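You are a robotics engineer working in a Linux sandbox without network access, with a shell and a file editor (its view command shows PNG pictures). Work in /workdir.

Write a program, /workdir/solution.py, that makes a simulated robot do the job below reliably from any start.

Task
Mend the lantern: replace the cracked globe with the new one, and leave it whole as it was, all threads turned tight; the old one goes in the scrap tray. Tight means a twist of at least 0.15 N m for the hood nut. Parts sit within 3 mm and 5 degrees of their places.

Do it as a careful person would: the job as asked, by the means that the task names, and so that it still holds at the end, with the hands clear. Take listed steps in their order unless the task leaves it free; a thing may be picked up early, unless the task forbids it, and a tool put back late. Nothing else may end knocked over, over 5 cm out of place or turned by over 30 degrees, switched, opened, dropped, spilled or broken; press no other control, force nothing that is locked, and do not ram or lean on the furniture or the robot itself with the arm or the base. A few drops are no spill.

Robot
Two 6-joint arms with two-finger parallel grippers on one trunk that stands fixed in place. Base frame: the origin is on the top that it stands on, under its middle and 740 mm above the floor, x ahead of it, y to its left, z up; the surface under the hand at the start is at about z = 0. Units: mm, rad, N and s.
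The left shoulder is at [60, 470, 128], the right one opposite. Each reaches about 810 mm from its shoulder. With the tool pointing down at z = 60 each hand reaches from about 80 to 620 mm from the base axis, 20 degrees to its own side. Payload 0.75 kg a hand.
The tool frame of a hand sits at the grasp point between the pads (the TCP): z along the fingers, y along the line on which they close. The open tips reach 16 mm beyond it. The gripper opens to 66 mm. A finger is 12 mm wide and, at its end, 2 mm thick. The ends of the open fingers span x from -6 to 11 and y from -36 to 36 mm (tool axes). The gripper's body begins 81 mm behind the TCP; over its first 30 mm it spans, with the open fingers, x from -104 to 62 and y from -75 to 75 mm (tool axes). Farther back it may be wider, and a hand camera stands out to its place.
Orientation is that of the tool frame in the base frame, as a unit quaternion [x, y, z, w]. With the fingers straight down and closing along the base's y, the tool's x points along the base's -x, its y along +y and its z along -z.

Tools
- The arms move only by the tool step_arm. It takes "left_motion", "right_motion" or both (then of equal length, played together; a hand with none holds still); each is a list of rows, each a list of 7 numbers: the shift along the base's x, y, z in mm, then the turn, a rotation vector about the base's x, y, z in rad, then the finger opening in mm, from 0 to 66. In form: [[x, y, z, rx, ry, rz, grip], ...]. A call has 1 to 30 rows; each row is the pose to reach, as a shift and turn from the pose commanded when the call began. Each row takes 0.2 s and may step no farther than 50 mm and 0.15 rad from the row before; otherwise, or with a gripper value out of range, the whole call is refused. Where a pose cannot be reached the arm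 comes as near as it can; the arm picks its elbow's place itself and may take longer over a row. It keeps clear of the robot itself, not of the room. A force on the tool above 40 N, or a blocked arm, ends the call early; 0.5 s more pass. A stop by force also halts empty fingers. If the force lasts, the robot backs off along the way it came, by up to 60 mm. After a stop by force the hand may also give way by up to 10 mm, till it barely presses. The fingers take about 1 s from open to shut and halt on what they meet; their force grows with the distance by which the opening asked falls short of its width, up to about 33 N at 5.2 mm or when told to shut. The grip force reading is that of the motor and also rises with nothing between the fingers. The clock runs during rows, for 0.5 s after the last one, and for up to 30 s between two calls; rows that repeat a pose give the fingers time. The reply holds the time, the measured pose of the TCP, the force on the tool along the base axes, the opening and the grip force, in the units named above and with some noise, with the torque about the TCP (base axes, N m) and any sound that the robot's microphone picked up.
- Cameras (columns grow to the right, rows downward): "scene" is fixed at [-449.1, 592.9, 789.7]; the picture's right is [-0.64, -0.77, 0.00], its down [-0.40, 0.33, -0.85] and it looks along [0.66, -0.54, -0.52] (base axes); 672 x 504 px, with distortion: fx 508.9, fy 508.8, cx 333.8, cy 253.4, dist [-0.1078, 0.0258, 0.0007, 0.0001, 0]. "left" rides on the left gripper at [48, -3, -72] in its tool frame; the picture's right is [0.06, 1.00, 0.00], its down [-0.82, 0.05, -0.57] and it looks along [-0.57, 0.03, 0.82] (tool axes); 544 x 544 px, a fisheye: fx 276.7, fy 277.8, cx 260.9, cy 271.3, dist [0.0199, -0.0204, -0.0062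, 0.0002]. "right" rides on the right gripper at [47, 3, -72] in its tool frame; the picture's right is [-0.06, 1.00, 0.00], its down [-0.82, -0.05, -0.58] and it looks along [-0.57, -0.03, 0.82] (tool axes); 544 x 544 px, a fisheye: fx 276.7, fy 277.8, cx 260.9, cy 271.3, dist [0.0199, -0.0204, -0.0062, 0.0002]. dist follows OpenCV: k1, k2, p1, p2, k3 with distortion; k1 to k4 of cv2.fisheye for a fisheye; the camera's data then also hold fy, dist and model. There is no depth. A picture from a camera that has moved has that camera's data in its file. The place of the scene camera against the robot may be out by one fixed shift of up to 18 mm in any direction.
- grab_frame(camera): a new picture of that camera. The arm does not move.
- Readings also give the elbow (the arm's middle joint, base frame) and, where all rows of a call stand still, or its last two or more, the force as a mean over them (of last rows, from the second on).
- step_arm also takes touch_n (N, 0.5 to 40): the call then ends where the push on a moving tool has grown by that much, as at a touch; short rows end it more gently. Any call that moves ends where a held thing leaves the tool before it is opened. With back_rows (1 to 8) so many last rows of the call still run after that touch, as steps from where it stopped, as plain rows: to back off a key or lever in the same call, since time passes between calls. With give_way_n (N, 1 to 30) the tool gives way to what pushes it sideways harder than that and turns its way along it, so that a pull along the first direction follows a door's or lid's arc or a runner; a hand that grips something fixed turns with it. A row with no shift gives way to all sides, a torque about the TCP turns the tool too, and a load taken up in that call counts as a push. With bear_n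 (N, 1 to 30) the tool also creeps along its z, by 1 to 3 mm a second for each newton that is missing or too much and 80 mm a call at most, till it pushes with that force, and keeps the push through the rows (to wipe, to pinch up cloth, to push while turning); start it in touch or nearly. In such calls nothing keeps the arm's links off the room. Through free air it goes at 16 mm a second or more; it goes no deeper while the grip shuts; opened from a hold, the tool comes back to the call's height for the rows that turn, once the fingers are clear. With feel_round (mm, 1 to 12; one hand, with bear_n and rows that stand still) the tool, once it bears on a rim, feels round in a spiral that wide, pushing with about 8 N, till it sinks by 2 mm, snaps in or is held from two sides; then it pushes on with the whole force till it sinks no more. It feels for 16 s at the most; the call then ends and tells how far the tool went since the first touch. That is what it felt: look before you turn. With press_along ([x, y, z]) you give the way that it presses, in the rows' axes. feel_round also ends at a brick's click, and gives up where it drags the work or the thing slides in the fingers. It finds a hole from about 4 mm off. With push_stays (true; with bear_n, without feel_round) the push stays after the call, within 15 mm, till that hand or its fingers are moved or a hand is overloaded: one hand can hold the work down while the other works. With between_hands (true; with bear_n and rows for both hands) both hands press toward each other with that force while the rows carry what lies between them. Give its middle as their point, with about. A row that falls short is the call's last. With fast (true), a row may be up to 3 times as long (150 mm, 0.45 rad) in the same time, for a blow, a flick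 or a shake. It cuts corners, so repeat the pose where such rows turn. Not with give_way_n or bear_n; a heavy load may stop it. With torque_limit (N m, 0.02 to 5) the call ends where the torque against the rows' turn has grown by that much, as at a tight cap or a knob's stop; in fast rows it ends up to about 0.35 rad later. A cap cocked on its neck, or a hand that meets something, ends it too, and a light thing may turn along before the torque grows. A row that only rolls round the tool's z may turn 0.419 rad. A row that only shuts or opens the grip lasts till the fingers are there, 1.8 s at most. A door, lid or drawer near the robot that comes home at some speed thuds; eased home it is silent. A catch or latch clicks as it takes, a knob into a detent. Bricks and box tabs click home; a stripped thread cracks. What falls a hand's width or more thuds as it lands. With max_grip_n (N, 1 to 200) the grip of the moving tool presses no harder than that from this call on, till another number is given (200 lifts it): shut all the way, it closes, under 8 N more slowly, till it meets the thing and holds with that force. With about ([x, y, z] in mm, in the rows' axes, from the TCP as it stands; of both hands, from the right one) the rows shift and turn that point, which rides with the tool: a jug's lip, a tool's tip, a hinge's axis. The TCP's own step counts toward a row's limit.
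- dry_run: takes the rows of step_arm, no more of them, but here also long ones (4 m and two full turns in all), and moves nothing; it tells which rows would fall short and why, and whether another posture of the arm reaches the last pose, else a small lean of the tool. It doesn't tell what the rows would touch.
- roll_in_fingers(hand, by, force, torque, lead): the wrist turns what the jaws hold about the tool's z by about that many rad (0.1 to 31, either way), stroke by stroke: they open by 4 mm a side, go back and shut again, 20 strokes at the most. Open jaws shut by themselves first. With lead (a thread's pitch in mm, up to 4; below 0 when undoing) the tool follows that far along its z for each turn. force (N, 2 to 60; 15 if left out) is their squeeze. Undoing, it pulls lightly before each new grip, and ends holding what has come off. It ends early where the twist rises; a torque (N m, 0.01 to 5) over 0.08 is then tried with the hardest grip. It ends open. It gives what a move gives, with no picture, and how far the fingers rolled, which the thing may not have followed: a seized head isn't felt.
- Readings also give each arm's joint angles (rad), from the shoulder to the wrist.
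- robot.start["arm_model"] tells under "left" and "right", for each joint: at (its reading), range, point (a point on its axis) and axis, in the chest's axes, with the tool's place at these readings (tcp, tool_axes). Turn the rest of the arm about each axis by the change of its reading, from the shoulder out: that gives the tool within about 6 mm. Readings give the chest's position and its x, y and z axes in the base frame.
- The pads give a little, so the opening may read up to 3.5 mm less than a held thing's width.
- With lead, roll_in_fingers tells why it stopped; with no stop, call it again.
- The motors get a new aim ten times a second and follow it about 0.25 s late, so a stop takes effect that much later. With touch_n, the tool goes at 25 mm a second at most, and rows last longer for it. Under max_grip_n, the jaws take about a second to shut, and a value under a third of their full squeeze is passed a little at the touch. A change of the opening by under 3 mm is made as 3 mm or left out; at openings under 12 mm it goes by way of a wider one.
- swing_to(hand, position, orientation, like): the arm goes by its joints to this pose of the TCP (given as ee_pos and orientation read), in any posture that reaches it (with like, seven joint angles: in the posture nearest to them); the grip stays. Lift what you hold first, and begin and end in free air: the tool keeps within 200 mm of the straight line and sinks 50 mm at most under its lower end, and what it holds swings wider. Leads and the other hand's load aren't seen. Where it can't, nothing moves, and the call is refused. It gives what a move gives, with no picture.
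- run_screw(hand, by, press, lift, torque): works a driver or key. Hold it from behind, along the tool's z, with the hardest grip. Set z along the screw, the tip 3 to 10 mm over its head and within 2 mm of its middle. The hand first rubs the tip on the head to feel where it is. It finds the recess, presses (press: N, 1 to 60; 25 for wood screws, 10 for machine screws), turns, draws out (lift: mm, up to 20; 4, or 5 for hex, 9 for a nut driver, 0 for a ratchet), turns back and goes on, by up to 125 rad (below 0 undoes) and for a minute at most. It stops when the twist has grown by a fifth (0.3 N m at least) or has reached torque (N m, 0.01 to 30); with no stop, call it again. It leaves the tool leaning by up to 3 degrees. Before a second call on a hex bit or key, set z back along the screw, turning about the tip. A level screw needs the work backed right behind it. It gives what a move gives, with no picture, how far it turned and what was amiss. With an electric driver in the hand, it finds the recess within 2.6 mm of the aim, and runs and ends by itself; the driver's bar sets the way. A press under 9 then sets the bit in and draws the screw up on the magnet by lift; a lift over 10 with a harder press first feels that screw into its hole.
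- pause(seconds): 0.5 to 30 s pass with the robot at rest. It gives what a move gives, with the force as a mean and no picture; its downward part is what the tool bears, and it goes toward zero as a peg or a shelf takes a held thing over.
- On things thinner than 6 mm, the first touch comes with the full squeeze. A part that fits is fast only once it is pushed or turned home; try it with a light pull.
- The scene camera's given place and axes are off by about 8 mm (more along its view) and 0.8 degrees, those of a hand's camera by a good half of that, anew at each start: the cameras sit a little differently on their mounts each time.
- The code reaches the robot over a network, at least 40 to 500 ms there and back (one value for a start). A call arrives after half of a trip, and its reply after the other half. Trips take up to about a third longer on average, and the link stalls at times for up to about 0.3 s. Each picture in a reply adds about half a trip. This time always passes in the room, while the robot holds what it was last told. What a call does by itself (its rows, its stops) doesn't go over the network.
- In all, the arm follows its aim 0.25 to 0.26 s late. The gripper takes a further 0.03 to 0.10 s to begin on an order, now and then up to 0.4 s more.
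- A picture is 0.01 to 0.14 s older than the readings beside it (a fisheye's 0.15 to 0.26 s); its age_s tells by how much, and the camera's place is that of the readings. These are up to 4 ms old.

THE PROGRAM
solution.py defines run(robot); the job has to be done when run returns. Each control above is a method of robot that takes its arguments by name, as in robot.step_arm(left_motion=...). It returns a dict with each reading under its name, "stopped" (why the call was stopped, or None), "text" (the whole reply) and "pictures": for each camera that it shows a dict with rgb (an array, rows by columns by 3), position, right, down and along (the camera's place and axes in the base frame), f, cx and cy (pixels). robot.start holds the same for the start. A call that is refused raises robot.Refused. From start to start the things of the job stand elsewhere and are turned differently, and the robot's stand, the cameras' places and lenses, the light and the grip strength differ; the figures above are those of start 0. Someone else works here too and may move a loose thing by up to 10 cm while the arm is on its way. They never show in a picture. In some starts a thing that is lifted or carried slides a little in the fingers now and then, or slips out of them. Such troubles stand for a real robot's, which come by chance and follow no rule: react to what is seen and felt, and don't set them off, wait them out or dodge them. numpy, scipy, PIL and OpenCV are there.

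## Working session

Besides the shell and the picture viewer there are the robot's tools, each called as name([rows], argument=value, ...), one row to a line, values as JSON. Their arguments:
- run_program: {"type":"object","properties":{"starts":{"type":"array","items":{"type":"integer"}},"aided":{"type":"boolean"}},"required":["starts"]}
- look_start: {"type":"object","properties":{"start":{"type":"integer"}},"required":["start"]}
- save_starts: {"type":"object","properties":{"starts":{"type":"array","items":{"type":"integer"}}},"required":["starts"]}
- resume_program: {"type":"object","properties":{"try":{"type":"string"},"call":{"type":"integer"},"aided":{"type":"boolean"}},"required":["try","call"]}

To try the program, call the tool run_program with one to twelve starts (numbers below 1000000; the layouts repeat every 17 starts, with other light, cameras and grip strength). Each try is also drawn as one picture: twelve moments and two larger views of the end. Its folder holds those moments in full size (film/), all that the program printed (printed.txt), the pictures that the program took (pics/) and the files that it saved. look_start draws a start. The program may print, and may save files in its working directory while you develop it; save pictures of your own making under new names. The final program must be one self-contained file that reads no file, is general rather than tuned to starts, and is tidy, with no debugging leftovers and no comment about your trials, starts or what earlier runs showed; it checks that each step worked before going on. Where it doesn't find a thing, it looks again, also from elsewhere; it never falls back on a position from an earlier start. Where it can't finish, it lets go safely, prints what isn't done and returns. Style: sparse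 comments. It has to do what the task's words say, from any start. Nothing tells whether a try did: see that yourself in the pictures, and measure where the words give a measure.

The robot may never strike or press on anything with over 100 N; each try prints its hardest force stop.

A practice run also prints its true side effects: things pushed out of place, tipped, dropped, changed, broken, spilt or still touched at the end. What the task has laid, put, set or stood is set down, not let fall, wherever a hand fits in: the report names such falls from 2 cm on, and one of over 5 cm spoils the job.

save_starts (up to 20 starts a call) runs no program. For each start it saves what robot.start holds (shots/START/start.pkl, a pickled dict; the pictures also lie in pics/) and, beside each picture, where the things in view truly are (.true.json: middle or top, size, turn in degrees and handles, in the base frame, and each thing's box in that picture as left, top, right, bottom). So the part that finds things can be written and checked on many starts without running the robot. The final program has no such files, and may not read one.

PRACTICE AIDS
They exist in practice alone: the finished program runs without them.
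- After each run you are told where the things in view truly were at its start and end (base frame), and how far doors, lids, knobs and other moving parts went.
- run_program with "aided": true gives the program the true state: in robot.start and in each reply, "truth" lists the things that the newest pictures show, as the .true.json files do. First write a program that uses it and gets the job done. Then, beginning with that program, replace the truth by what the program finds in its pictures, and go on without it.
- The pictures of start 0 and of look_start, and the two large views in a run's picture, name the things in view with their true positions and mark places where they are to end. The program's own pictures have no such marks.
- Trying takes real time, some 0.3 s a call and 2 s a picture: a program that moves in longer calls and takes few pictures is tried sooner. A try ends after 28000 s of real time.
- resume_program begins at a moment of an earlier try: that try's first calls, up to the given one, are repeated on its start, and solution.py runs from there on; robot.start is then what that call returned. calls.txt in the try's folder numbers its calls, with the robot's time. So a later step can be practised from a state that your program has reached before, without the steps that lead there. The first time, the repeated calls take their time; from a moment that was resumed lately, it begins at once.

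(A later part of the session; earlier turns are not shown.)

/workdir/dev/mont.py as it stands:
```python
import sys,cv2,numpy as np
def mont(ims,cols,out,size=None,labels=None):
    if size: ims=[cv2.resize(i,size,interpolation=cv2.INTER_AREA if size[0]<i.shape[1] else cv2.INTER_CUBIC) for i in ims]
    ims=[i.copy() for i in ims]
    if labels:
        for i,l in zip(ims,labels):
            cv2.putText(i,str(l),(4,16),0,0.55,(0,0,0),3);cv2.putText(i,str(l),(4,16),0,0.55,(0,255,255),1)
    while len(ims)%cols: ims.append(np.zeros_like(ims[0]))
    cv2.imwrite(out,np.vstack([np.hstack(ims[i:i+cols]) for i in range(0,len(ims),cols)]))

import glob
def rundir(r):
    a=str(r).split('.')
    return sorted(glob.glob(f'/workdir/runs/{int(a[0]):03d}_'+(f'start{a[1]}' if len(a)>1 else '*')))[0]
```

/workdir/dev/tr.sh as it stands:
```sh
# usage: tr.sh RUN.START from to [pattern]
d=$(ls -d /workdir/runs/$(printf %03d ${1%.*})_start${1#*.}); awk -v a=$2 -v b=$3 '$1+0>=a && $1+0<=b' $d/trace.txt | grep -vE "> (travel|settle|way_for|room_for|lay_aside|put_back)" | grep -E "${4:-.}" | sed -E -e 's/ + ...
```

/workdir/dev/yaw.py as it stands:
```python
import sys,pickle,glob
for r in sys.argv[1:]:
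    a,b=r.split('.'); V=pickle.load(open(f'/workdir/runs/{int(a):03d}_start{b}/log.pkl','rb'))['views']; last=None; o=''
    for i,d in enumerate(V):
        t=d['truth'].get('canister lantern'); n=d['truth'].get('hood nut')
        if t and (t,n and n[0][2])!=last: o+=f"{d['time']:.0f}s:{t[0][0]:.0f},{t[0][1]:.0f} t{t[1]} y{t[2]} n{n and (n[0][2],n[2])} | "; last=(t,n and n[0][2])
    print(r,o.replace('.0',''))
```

View /workdir/start0/pics/000_scene.png

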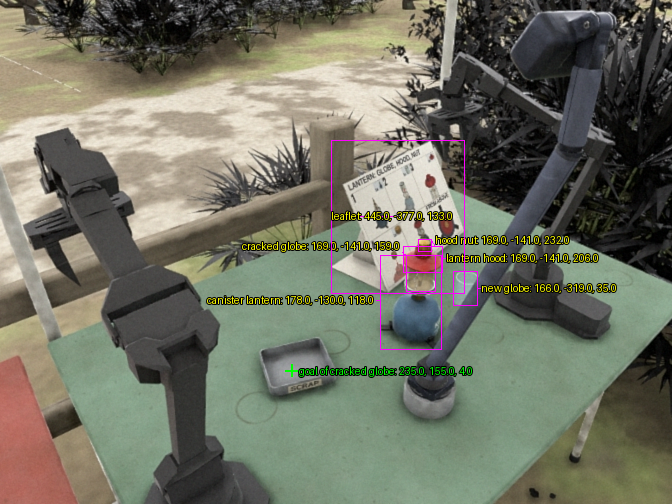

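```bash
cd /workdir; grep " P " runs/022_start0/trace.txt | cut -c1-170; cat runs/022_start0/printed.txt | tail -20; tail -5 runs/022_start0/calls.txt | cut -c1-200
```

```text
 900.3  P {'name': 'hood nut', 'centre': [173.0, -135.0, 232.0], 'size': [25.0, 24.0, 20.0], 'yaw': 9.0, 'tilt': 0, 'foot_top_z': [222.0, 242.0]}
 907.7  P roll -1.00 lag -0.4 z 242.9 gap 23.8 F [0.9, 1.5, 12.8] Tz -0.03 nut 9.0 lan -47.0 rel 56.0 tilt 0 at [174.0, -134.0, 232.0]
 909.6  P roll -0.70 lag 0.4 z 242.8 gap 23.8 F [0.3, 1.9, 11.7] Tz 0.11 nut -7.0 lan -47.0 rel 40.0 tilt 0 at [174.0, -134.0, 232.0]
 911.5  P roll -0.40 lag 0.4 z 242.6 gap 23.8 F [-1.8, -2.9, 6.4] Tz 0.13 nut -24.0 lan -47.0 rel 23.0 tilt 0 at [174.0, -134.0, 232.0]
 913.3  P roll -0.34 lag 0.3 z 242.6 gap 23.8 F [-2.0, -4.7, 6.5] Tz 0.12 nut -27.0 lan -47.0 rel 20.0 tilt 0 at [174.0, -134.0, 232.0]
 915.1  P roll -0.28 lag 0.2 z 242.6 gap 23.8 F [-1.1, -1.6, 8.8] Tz 0.13 nut -31.0 lan -47.0 rel 16.0 tilt 0 at [174.0, -134.0, 232.0]
 917.0  P roll -0.22 lag 0.0 z 242.6 gap 23.8 F [-0.7, -2.6, 9.0] Tz 0.12 nut -34.0 lan -47.0 rel 13.0 tilt 0 at [174.0, -134.0, 232.0]
 918.8  P roll -0.16 lag 0.1 z 242.4 gap 23.8 F [-1.6, -5.8, 7.2] Tz 0.14 nut -37.0 lan -47.0 rel 10.0 tilt 0 at [174.0, -134.0, 232.0]
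 920.6  P roll -0.10 lag 0.3 z 242.4 gap 23.5 F [-2.2, -5.3, 6.0] Tz 0.15 nut -41.0 lan -47.0 rel 6.0 tilt 0 at [174.0, -134.0, 232.0]
 922.4  P roll -0.04 lag 0.6 z 242.3 gap 23.5 F [-0.3, -2.6, 8.1] Tz 0.11 nut -44.0 lan -47.0 rel 3.0 tilt 0 at [174.0, -134.0, 232.0]
 924.2  P roll 0.02 lag -0.2 z 242.3 gap 23.5 F [-1.7, -7.0, 4.6] Tz 0.15 nut -48.0 lan -47.0 rel -1.0 tilt 0 at [174.0, -134.0, 232.0]
 926.2  P roll 0.08 lag 0.6 z 242.3 gap 23.5 F [-1.6, -5.3, 5.0] Tz 0.14 nut -50.0 lan -47.0 rel -3.0 tilt 0 at [174.0, -134.0, 232.0]
 928.1  P roll 0.14 lag 0.5 z 242.2 gap 23.5 F [-1.1, -2.8, 8.7] Tz 0.19 nut -54.0 lan -47.0 rel -7.0 tilt 0 at [174.0, -134.0, 232.0]
 929.9  P roll 0.20 lag 0.6 z 242.2 gap 23.5 F [-0.2, 0.8, 9.3] Tz 0.15 nut -57.0 lan -47.0 rel -10.0 tilt 0 at [174.0, -134.0, 232.0]
 931.8  P roll 0.26 lag 0.8 z 242.1 gap 23.5 F [-2.6, -2.6, 6.4] Tz 0.18 nut -59.0 lan -47.0 rel -12.0 tilt 0 at [174.0, -134.0, 232.0]
 933.8  P roll 0.32 lag 0.4 z 242.0 gap 23.0 F [-2.0, -2.9, 7.1] Tz 0.15 nut -59.0 lan -47.0 rel -12.0 tilt 0 at [174.0, -134.0, 232.0]
 935.9  P roll 0.38 lag 0.6 z 241.8 gap 23.0 F [-2.5, -2.1, 7.0] Tz 0.23 nut -60.0 lan -47.0 rel -13.0 tilt 0 at [174.0, -134.0, 232.0]
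 937.8  P roll 0.44 lag 0.8 z 241.8 gap 23.0 F [-0.2, -1.1, 5.5] Tz 0.25 nut -63.0 lan -47.0 rel -16.0 tilt 0 at [174.0, -134.0, 232.0]
 939.6  P roll 0.50 lag 0.9 z 241.7 gap 23.0 F [0.1, 1.5, 10.8] Tz 0.29 nut -65.0 lan -47.0 rel -18.0 tilt 0 at [174.0, -134.0, 232.0]
 941.3  P roll 0.56 lag 0.6 z 241.6 gap 23.0 F [0.8, 0.6, 6.7] Tz 0.37 nut -68.0 lan -47.0 rel -21.0 tilt 0 at [174.0, -134.0, 232.0]
 943.0  P roll 0.62 lag 0.9 z 241.6 gap 23.0 F [-0.2, -1.9, 5.0] Tz 0.37 nut -70.0 lan -47.0 rel -23.0 tilt 0 at [174.0, -134.0, 232.0]
 944.9  P roll 0.68 lag 1.0 z 241.5 gap 23.0 F [-0.2, 0.2, 7.8] Tz 0.42 nut -72.0 lan -48.0 rel -24.0 tilt 0 at [174.0, -134.0, 232.0]
 946.7  P roll 0.74 lag 1.1 z 241.5 gap 23.0 F [1.5, 1.5, 8.8] Tz 0.47 nut -75.0 lan -49.0 rel -26.0 tilt 0 at [174.0, -134.0, 232.0]
 948.7  P roll 0.80 lag 0.8 z 241.6 gap 23.0 F [1.1, 3.2, 9.6] Tz 0.47 nut -78.0 lan -51.0 rel -27.0 tilt 0 at [174.0, -133.0, 232.0]
 950.6  P roll 0.86 lag 1.2 z 241.5 gap 23.0 F [1.4, 2.7, 10.6] Tz 0.47 nut -80.0 lan -51.0 rel -29.0 tilt 0 at [174.0, -133.0, 232.0]
 952.5  P roll 0.92 lag 0.8 z 241.4 gap 23.2 F [1.7, 3.6, 9.1] Tz 0.46 nut -83.0 lan -54.0 rel -29.0 tilt 0 at [174.0, -133.0, 232.0]
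 957.7  P roll 0.92 lag 0.2 z 241.0 gap 46.0 F [-2.3, -4.8, -4.0] Tz 0.11 nut -84.0 lan -54.0 rel -30.0 tilt 0 at [174.0, -134.0, 232.0]
 965.7  P roll 0.50 lag -0.4 z 243.2 gap 24.0 F [-0.9, -0.4, 12.6] Tz -0.05 nut -84.0 lan -54.0 rel -30.0 tilt 0 at [175.0, -132.0, 232.0]
 967.6  P roll 0.46 lag -0.7 z 242.9 gap 24.0 F [-0.4, 1.1, 14.0] Tz -0.2 nut -84.0 lan -54.0 rel -30.0 tilt 0 at [175.0, -133.0, 232.0]
 969.4  P roll 0.42 lag -0.9 z 242.8 gap 23.8 F [-1.6, -1.2, 10.1] Tz -0.3 nut -84.0 lan -54.0 rel -30.0 tilt 0 at [175.0, -133.0, 232.0]
 971.5  P roll 0.38 lag -0.6 z 242.6 gap 23.5 F [-2.9, -5.2, 7.2] Tz -0.18 nut -84.0 lan -54.0 rel -30.0 tilt 0 at [175.0, -133.0, 232.0]
 973.6  P roll 0.34 lag -0.7 z 242.4 gap 23.5 F [-1.4, -1.4, 9.1] Tz -0.18 nut -84.0 lan -54.0 rel -30.0 tilt 0 at [175.0, -133.0, 232.0]
 975.4  P roll 0.30 lag -0.5 z 242.2 gap 23.0 F [-2.3, -3.6, 8.5] Tz -0.19 nut -84.0 lan -54.0 rel -30.0 tilt 0 at [175.0, -133.0, 232.0]
 977.2  P roll 0.26 lag -0.5 z 242.0 gap 23.0 F [-2.2, -6.0, 6.4] Tz -0.17 nut -83.0 lan -54.0 rel -29.0 tilt 0 at [175.0, -133.0, 232.0]
 979.1  P roll 0.22 lag -0.5 z 241.8 gap 23.0 F [-2.4, -4.6, 6.5] Tz -0.27 nut -83.0 lan -54.0 rel -29.0 tilt 0 at [175.0, -133.0, 232.0]
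 981.0  P roll 0.18 lag -0.8 z 241.7 gap 23.0 F [-0.7, -1.0, 10.7] Tz -0.26 nut -83.0 lan -54.0 rel -29.0 tilt 0 at [175.0, -132.0, 232.0]
 982.7  P roll 0.14 lag -1.0 z 241.7 gap 23.0 F [-1.9, -0.1, 8.0] Tz -0.36 nut -83.0 lan -54.0 rel -29.0 tilt 0 at [175.0, -132.0, 232.0]
 984.5  P roll 0.10 lag -1.2 z 241.6 gap 23.0 F [-2.8, -4.1, 5.8] Tz -0.44 nut -82.0 lan -54.0 rel -28.0 tilt 0 at [175.0, -132.0, 232.0]
 986.5  P roll 0.06 lag -1.0 z 241.5 gap 23.0 F [-1.7, -0.2, 9.3] Tz -0.42 nut -80.0 lan -53.0 rel -27.0 tilt 0 at [176.0, -132.0, 232.0]
 988.4  P roll 0.02 lag -1.2 z 241.5 gap 23.0 F [-1.9, -1.9, 6.6] Tz -0.39 nut -78.0 lan -53.0 rel -25.0 tilt 0 at [176.0, -132.0, 232.0]
 990.2  P roll -0.02 lag -1.5 z 241.6 gap 23.0 F [-1.9, -3.1, 6.1] Tz -0.33 nut -76.0 lan -53.0 rel -23.0 tilt 0 at [176.0, -132.0, 232.0]
 992.0  P roll -0.06 lag -0.7 z 241.6 gap 23.0 F [-0.1, 0.0, 9.0] Tz -0.28 nut -73.0 lan -53.0 rel -20.0 tilt 0 at [176.0, -132.0, 232.0]
sim 1003 real 495 calls 548 views 52
544 994.2 s step_arm
545 995.8 s step_arm
546 997.1 s step_arm
547 1002.1 s step_arm
548 1003.4 s step_arm
```

```bash
cd /workdir; F=1 W=200 bash dev/tr.sh 22.0 0 10000 "roll|shut|open" | head -50 | sed -E 's/trim \[[^]]*\]//' 
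```

```text
 734.2 open r [166. -136.8 275.] t-1 off [-0.3 0. 2.3] rot [0. -0.4 0.1]  gap 46.0 F [-0.3, 0.1, -0.6] Tz -0.02
 759.9 roll r [166. -138.1 243.] t0 r-2.75 off [0.2 -1.5 -0.9] rot [0.1 -0. -0.9]  gap 46.0 F [0.2, 3.0, -0.6] Tz -0.06
 766.2 shut r [166. -137.8 243.] t0 r-2.75 off [0.4 -0.1 0.1] rot [0.1 -0.1 -0.5]  gap 24.2 F [1.8, 3.6, 0.0] Tz 0.08
 772.6 roll r [166. -137.8 239.1] t0 r2.75 off [0.3 1.7 3.4] rot [0.1 -0.8 0.3]  gap 24.2 F [3.2, 5.9, 3.3] Tz 0.13
 775.9 open r [166. -137.8 241.5] t0 r2.75 off [0.7 1.4 0.8] rot [0.2 -0.8 0.2]  gap 46.2 F [1.0, 2.6, 1.6] Tz -0.02
 782.0 roll r [166. -137.8 243.] t0 r-2.75 off [-1.8 1. 1.5] rot [0.1 -0.3 -1.]  gap 46.2 F [-0.2, -1.6, -0.4] Tz -0.07
 789.7 shut r [166.6 -137.2 243.] t0 r-2.75 off [-0.1 0.3 0.8] rot [0.4 -0.4 -0.3]  gap 23.5 F [-3.2, -5.0, -0.5] Tz -0.11
 795.9 roll r [166.6 -137.2 239.8] t0 r2.75 off [3.2 0.6 2.8] rot [0.1 -1.4 0.9]  gap 23.2 F [0.4, 4.1, 3.5] Tz 0.13
 798.9 open r [166.6 -137.2 241.6] t0 r2.75 off [1.8 -0.2 0.8] rot [0.1 -0.9 -0.]  gap 46.2 F [0.1, -1.4, 0.1] Tz 0.09
 805.2 roll r [166.6 -137.2 243.] t0 r-2.75 off [1.3 -0.5 -0.4] rot [0.2 -0.6 -0.9]  gap 46.2 F [0.1, -0.7, -0.9] Tz -0.1
 809.1 shut r [166.6 -137.2 243.] t0 r-2.75 off [1. 0.4 -0.3] rot [0.1 -0.3 -0.1]  gap 24.0 F [-1.5, -1.6, 0.2] Tz -0.07
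 815.2 roll r [166.6 -137.2 238.7] t0 r2.75 off [1.8 -0.6 2.8] rot [0.3 -1. 0.7]  gap 23.2 F [-0.3, 0.9, 3.2] Tz 0.09
 818.1 open r [166.6 -137.2 240.5] t0 r2.75 off [0.9 -0.7 0.9] rot [0.2 -0.6 0.3]  gap 46.2 F [-0.6, -4.4, -1.6] Tz 0.1
 824.3 roll r [166.6 -137.2 243.] t0 r-2.75 off [1.1 -1.4 -0.2] rot [0.1 -0.4 -0.8]  gap 46.2 F [-0.5, -0.7, -1.2] Tz -0.11
 828.1 shut r [166.6 -137.2 243.] t0 r-2.75 off [1.1 -0.4 -0.4] rot [0.3 -0.3 -0.3]  gap 24.0 F [-1.0, 1.5, 2.2] Tz -0.08
 834.2 roll r [166.6 -137.2 238.6] t0 r2.75 off [2.1 -1.4 2.4] rot [0.2 -0.9 0.5]  gap 24.0 F [0.4, -0.8, 1.1] Tz 0.09
 836.9 open r [166.6 -137.2 240.] t0 r2.75 off [2. -1.2 1.] rot [0.3 -1. -0.1]  gap 46.0 F [0.0, 3.0, 2.2] Tz 0.01
 842.9 roll r [166.6 -137.2 243.] t0 r-2.75 off [1.4 -1.6 0.8] rot [0.2 -0.5 -1.1]  gap 46.0 F [-1.3, -1.1, -1.3] Tz -0.05
 849.4 shut r [169. -134.8 243.] t0 r-2.75 off [1. 0.2 -0.9] rot [0.3 -0.4 -0.2]  gap 24.2 F [-0.7, -2.5, -0.8] Tz -0.05
 855.5 roll r [169. -134.8 238.1] t0 r2.75 off [2.5 1.4 2.3] rot [0.3 -1.2 0.7]  gap 24.2 F [-0.3, 1.2, 8.9] Tz 0.12
 858.4 open r [169. -134.8 239.4] t0 r2.75 off [2.1 0.6 0.6] rot [0.3 -1. 0.1]  gap 46.2 F [0.2, -2.8, 0.2] Tz 0.11
 864.6 roll r [169. -134.8 243.] t0 r-2.75 off [0.9 -0.1 -1.8] rot [-0. -0.4 -0.9]  gap 46.2 F [-1.3, -3.3, -1.2] Tz -0.05
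 868.6 shut r [169. -134.8 243.] t0 r-2.75 off [0.5 0.5 -1.6] rot [0.2 -0.2 -0.4]  gap 23.8 F [-0.8, 1.3, 2.6] Tz -0.09
 875.0 roll r [169. -134.8 237.4] t0 r2.75 off [2.2 0.6 1.8] rot [0.1 -0.9 0.8]  gap 23.2 F [-0.4, 4.4, 7.8] Tz 0.12
 877.9 open r [169. -134.8 238.2] t0 r2.75 off [3.2 0.3 0.4] rot [0.2 -1. 0.2]  gap 46.2 F [1.2, 3.0, 3.2] Tz 0.06
 884.1 roll r [169. -134.8 243.] t0 r-2.75 off [2. -0.2 -1.6] rot [0.2 -0.4 -0.9]  gap 46.2 F [-0.9, -1.6, -0.2] Tz -0.07
 887.8 shut r [169. -134.8 243.] t0 r-2.75 off [1.9 1.2 -1.4] rot [0.2 -0.3 -0.2]  gap 24.0 F [-0.7, -1.0, -0.2] Tz -0.01
 893.8 roll r [169. -134.8 237.6] t0 r1.20 off [2.8 -0.3 2.4] rot [0. -1.3 0.7]  gap 23.8 F [0.1, 0.8, 2.9] Tz 0.12
 896.8 open r [169. -134.8 239.] t0 r1.20 off [2.2 -0.2 1.2] rot [0.2 -1.1 -0.2]  gap 45.8 F [-0.3, 0.9, 0.5] Tz -0.04
 900.3 roll r [169. -134.8 243.] t0 r-1.00 off [0.5 -0.9 -1.8] rot [0.1 -0.2 -0.9]  gap 45.8 F [-2.3, -6.0, -4.2] Tz -0.11
 901.5 roll r [169. -134.8 243.] t0 r-1.00 off [0.7 -0.9 -1.7] rot [0.1 -0.2 -0.7]  gap 45.8 F [-2.4, -6.6, -3.7] Tz -0.1
 906.1 shut r [170.7 -132.5 243.] t0 r-1.00 off [0.7 0.4 0.1] rot [0.3 -0.5 -0.4]  gap 23.8 F [-0.6, -2.5, -0.7] Tz 0.0
 907.7 P roll -1.00 lag -0.4 z 242.9 gap 23.8 F [0.9, 1.5, 12.8] Tz -0.03 nut 9.0 lan -47.0 rel 56.0 tilt 0 at [174.0, -134.0, 232.0]
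 909.6 roll r [170.7 -132.5 235.1] t0 r-0.70 off [0.7 0.4 7.7] rot [0.2 -1.4 0.4]  gap 23.8 F [0.3, 1.9, 11.7] Tz 0.11
 909.6 P roll -0.70 lag 0.4 z 242.8 gap 23.8 F [0.3, 1.9, 11.7] Tz 0.11 nut -7.0 lan -47.0 rel 40.0 tilt 0 at [174.0, -134.0, 232.0]
 911.5 roll r [170.7 -132.5 235.1] t0 r-0.40 off [0.6 0.4 7.5] rot [0.3 -1.3 0.4]  gap 23.8 F [-1.8, -2.9, 6.4] Tz 0.13
 911.5 P roll -0.40 lag 0.4 z 242.6 gap 23.8 F [-1.8, -2.9, 6.4] Tz 0.13 nut -24.0 lan -47.0 rel 23.0 tilt 0 at [174.0, -134.0, 232.0]
 913.3 roll r [170.7 -132.5 235.1] t0 r-0.34 off [0.6 0.4 7.5] rot [0.2 -1.4 0.3]  gap 23.8 F [-2.0, -4.7, 6.5] Tz 0.12
 913.3 P roll -0.34 lag 0.3 z 242.6 gap 23.8 F [-2.0, -4.7, 6.5] Tz 0.12 nut -27.0 lan -47.0 rel 20.0 tilt 0 at [174.0, -134.0, 232.0]
 915.1 roll r [170.7 -132.5 235.1] t0 r-0.28 off [0.6 0.6 7.5] rot [0.3 -1.3 0.2]  gap 23.8 F [-1.1, -1.6, 8.8] Tz 0.13
 915.1 P roll -0.28 lag 0.2 z 242.6 gap 23.8 F [-1.1, -1.6, 8.8] Tz 0.13 nut -31.0 lan -47.0 rel 16.0 tilt 0 at [174.0, -134.0, 232.0]
 917.0 roll r [170.7 -132.5 235.1] t0 r-0.22 off [0.6 0.6 7.5] rot [0.2 -1.4 0.]  gap 23.8 F [-0.7, -2.6, 9.0] Tz 0.12
 917.0 P roll -0.22 lag 0.0 z 242.6 gap 23.8 F [-0.7, -2.6, 9.0] Tz 0.12 nut -34.0 lan -47.0 rel 13.0 tilt 0 at [174.0, -134.0, 232.0]
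 918.8 roll r [170.7 -132.5 235.1] t0 r-0.16 off [0.6 0.6 7.3] rot [0.2 -1.3 0.1]  gap 23.8 F [-1.6, -5.8, 7.2] Tz 0.14
 918.8 P roll -0.16 lag 0.1 z 242.4 gap 23.8 F [-1.6, -5.8, 7.2] Tz 0.14 nut -37.0 lan -47.0 rel 10.0 tilt 0 at [174.0, -134.0, 232.0]
 920.6 roll r [170.7 -132.5 235.1] t0 r-0.10 off [0.6 0.6 7.3] rot [0.2 -1.4 0.3]  gap 23.5 F [-2.2, -5.3, 6.0] Tz 0.15
 920.6 P roll -0.10 lag 0.3 z 242.4 gap 23.5 F [-2.2, -5.3, 6.0] Tz 0.15 nut -41.0 lan -47.0 rel 6.0 tilt 0 at [174.0, -134.0, 232.0]
 922.4 roll r [170.7 -132.5 235.1] t0 r-0.04 off [0.7 0.7 7.2] rot [0.2 -1.3 0.6]  gap 23.5 F [-0.3, -2.6, 8.1] Tz 0.11
 922.4 P roll -0.04 lag 0.6 z 242.3 gap 23.5 F [-0.3, -2.6, 8.1] Tz 0.11 nut -44.0 lan -47.0 rel 3.0 tilt 0 at [174.0, -134.0, 232.0]
 924.2 roll r [170.7 -132.5 235.1] t0 r0.02 off [0.7 0.7 7.2] rot [0.2 -1.3 -0.2]  gap 23.5 F [-1.7, -7.0, 4.6] Tz 0.15
```

```bash
cd /workdir; grep -h "mount" runs/01[5-9]*/trace.txt runs/020*/trace.txt | awk '{printf "%s ", $NF}'; echo; python3 dev/yaw.py 20.1 20.4 20.5 19.6 | cut -c1-700; tail -12 runs/020_start5/trace.txt | cut -c1-200; cat runs/020_start5/printed.txt | tail; cat dev/off.py
```

```text
0.83 0.82 0.88 0.85 0.86 0.87 0.86 0.83 0.89 0.87 0.86 0.86 0.84 0.83 0.86 0.82 0.89 0.88 0.85 0.86 0.88 0.83 0.85 0.83 0.86 0.82 0.89 0.89 
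20.1 4s:266,-38 t0 y-66 n(232, -66) | 68s:264,-41 t0 y-64 n(233, -109) | 84s:264,-42 t0 y-64 n(234, -155) | 101s:263,-42 t0 y-63 n(235, 150) | 118s:263,-42 t0 y-62 n(235, 106) | 134s:260,-44 t0 y-61 n(236, 60) | 150s:257,-43 t0 y-57 n(237, 8) | 165s:259,-42 t0 y-56 n(238, -33) | 194s:259,-42 t0 y-56 n(267, -78) | 199s:259,-42 t0 y-56 n(58, -85) | 235s:259,-42 t0 y-56 n(10, -85) | 249s:259,-41 t0 y-56 n(10, -85) | 314s:259,-42 t0 y-56 n(10, -85) | 
20.4 2s:315,18 t0 y-177 n(232, -177) | 80s:291,59 t0 y-177 n(232, -177) | 99s:290,60 t0 y-177 n(233, 133) | 118s:290,61 t0 y-176 n(234, 95) | 137s:289,62 t0 y-176 n(235, 52) | 170s:289,62 t0 y-176 n(236, -46) | 187s:289,62 t0 y-176 n(237, -84) | 203s:290,62 t0 y-176 n(238, -121) | 235s:290,62 t0 y-176 n(267, -164) | 241s:290,62 t0 y-176 n(59, 176) | 277s:290,62 t0 y-176 n(10, 175) | 298s:289,62 t0 y-176 n(10, 175) | 
20.5 2s:256,-134 t0 y-68 n(232, -68) | 67s:253,-135 t0 y-66 n(233, -112) | 83s:254,-134 t0 y-66 n(234, -157) | 97s:254,-134 t0 y-66 n(235, 150) | 126s:254,-134 t0 y-66 n(236, 64) | 141s:254,-134 t0 y-66 n(237, 17) | 155s:254,-133 t0 y-66 n(238, -30) | 183s:254,-133 t0 y-66 n(265, -71) | 
19.6 3s:252,-222 t0 y-108 n(232, -108) | 59s:251,-224 t0 y-108 n(233, -150) | 74s:252,-222 t0 y-104 n(234, 169) | 87s:253,-221 t0 y-102 n(235, 124) | 100s:252,-220 t0 y-98 n(235, 70) | 113s:253,-219 t0 y-96 n(236, 29) | 126s:250,-217 t0 y-92 n(237, -12) | 139s:251,-217 t0 y-92 n(238, -58) | 163s:251,-217 t0 y-92 n(262, -112) | 168s:251,-217 t0 y-92 n(56, -148) | 194s:251,-217 t0 y-92 n(10, -159) | 
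    try: r=fn(s,*a,**k)
           ~~^^^^^^^^^^
  File "solution.py", line 685, in travel
    self.follow(sum(legs, []) + stops[-1:])
    ~~~~~~~~~~~^^^^^^^^^^^^^^^^^^^^^^^^^^^^
  File "solution.py", line 1243, in w
    try: r=fn(s,*a,**k)
           ~~^^^^^^^^^^
  File "solution.py", line 650, in follow
    raise Slipped(f"the {self.part.name} slipped out of the {self.side} hand")
<run_path>.Slipped: the nut slipped out of the right hand

FAILED Slipped('the nut slipped out of the right hand')
sim 186 real 495 calls 109 views 18
import sys,glob,json,pickle,time; sys.path.insert(0,'/workdir/dev')
from mont import *
for f in ('a_see','b_arm'): exec(compile(open(f'/workdir/src/{f}.py').read(),f,'exec'))
np.set_printoptions(precision=2, suppress=True, linewidth=200)
class Stub:
    def __init__(s,start): s.start=start
def shot(s): return pickle.load(open(f'/workdir/shots/{s}/start.pkl','rb'))
def truths(s):
    T={}
    for c in('scene','left','right'):
        for o in json.load(open(f'/workdir/shots/{s}/pics/000_{c}.true.json'))['things']: T.setdefault(o['name'],np.array(o.get('centre',o.get('top')),float))
    return T
def loadlog(r):
    L=pickle.load(open(rundir(r)+'/log.pkl','rb'))
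    for d in L:
        for p in (d.get('pictures') or {}).values():
            if isinstance(p['rgb'],str): p['rgb']=cv2.imread(rundir(r)+'/'+p['rgb'])[:,:,::-1].copy()
    return L
def draw(v,items,k=2,mask=False):
    im=cv2.resize(v.image.clip(0,255).astype(np.uint8)[:,:,::-1],None,fx=k,fy=k,interpolation=cv2.INTER_CUBIC)
    if mask: im[cv2.resize(v.clear,None,fx=k,fy=k)==0,0]=120
    for pieces,place in items:
        for one in pieces:
            if one.colour is None: continue
            sp,_=v.visible_outline(one,pieces,place)
            for p in v.pixels(sp): cv2.circle(im,tuple((((p+.5)*k-.5)*16).astype(int).tolist()),14,(255,0,255),-1,cv2.LINE_AA,4)
    return im
```

```bash
cd /workdir; W=190 bash dev/tr.sh 20.5 225 400 | tail -22;  grep -n "!!" runs/018_start5/trace.txt runs/019_start5/trace.txt | cut -c1-200; grep -B8 "left the tool" runs/018_start5/trace.txt | cut -c1-150
```

```text
runs/018_start5/trace.txt:203: 216.3     !! step_arm stopped in row 9 (right hand): the held thing left the tool; the commanded pose is now the measured one None
runs/018_start5/trace.txt:204: 216.3     !! text heard: thud
runs/019_start5/trace.txt:290: 305.9    !! text left hand out of reach, approached as far as the arm can: row 16 (row 16: the arm can't take that pose from this posture; short by 9.0 mm and 0.0 rad)
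 208.9     follow r goal [ 235.  -133.1  233. ] t0 r0.00 off [-2.4 -0.7 -1.3] rot [ 0.1  0.3 -0.1] trim [-0.2 -1.8  0.1] gap 35.0 F [-2.4, -3.0, -6.0]
 210.8     follow r goal [ 235.  -133.1  253. ] t0 r0.00 off [-1.2 -0.7  2.7] rot [-0.  -0.2 -0.1] trim [ 1.7 -1.8  0.1] gap 35.0 F [-3.7, -6.1, -4.3]
 212.6     follow r goal [ 235.  -133.1  285. ] t0 r0.00 off [ 0.2 -0.5  4.2] rot [-0.  -0.2 -0. ] trim [ 2.7 -1.8  0.1] gap 35.0 F [-3.6, -6.6, -5.0]
 212.6    check_hold v22 Fit([ 236.3 -132.1  255.5] tilt[1. 4.] [0.9  0.88] n101) hold [-1.2 -0.1 33.7] [ -4.2   0.9 -57.1]
 212.6   > room_for R 
 212.6   room_for [ 400. -212.    0.]
 212.6   > set_down R [ 400. -212.    0.] 
 212.6    > travel [ 397.  -214.1   83.5] 0.07 
 216.3     !! step_arm stopped in row 9 (right hand): the held thing left the tool; the commanded pose is now the measured one None
```

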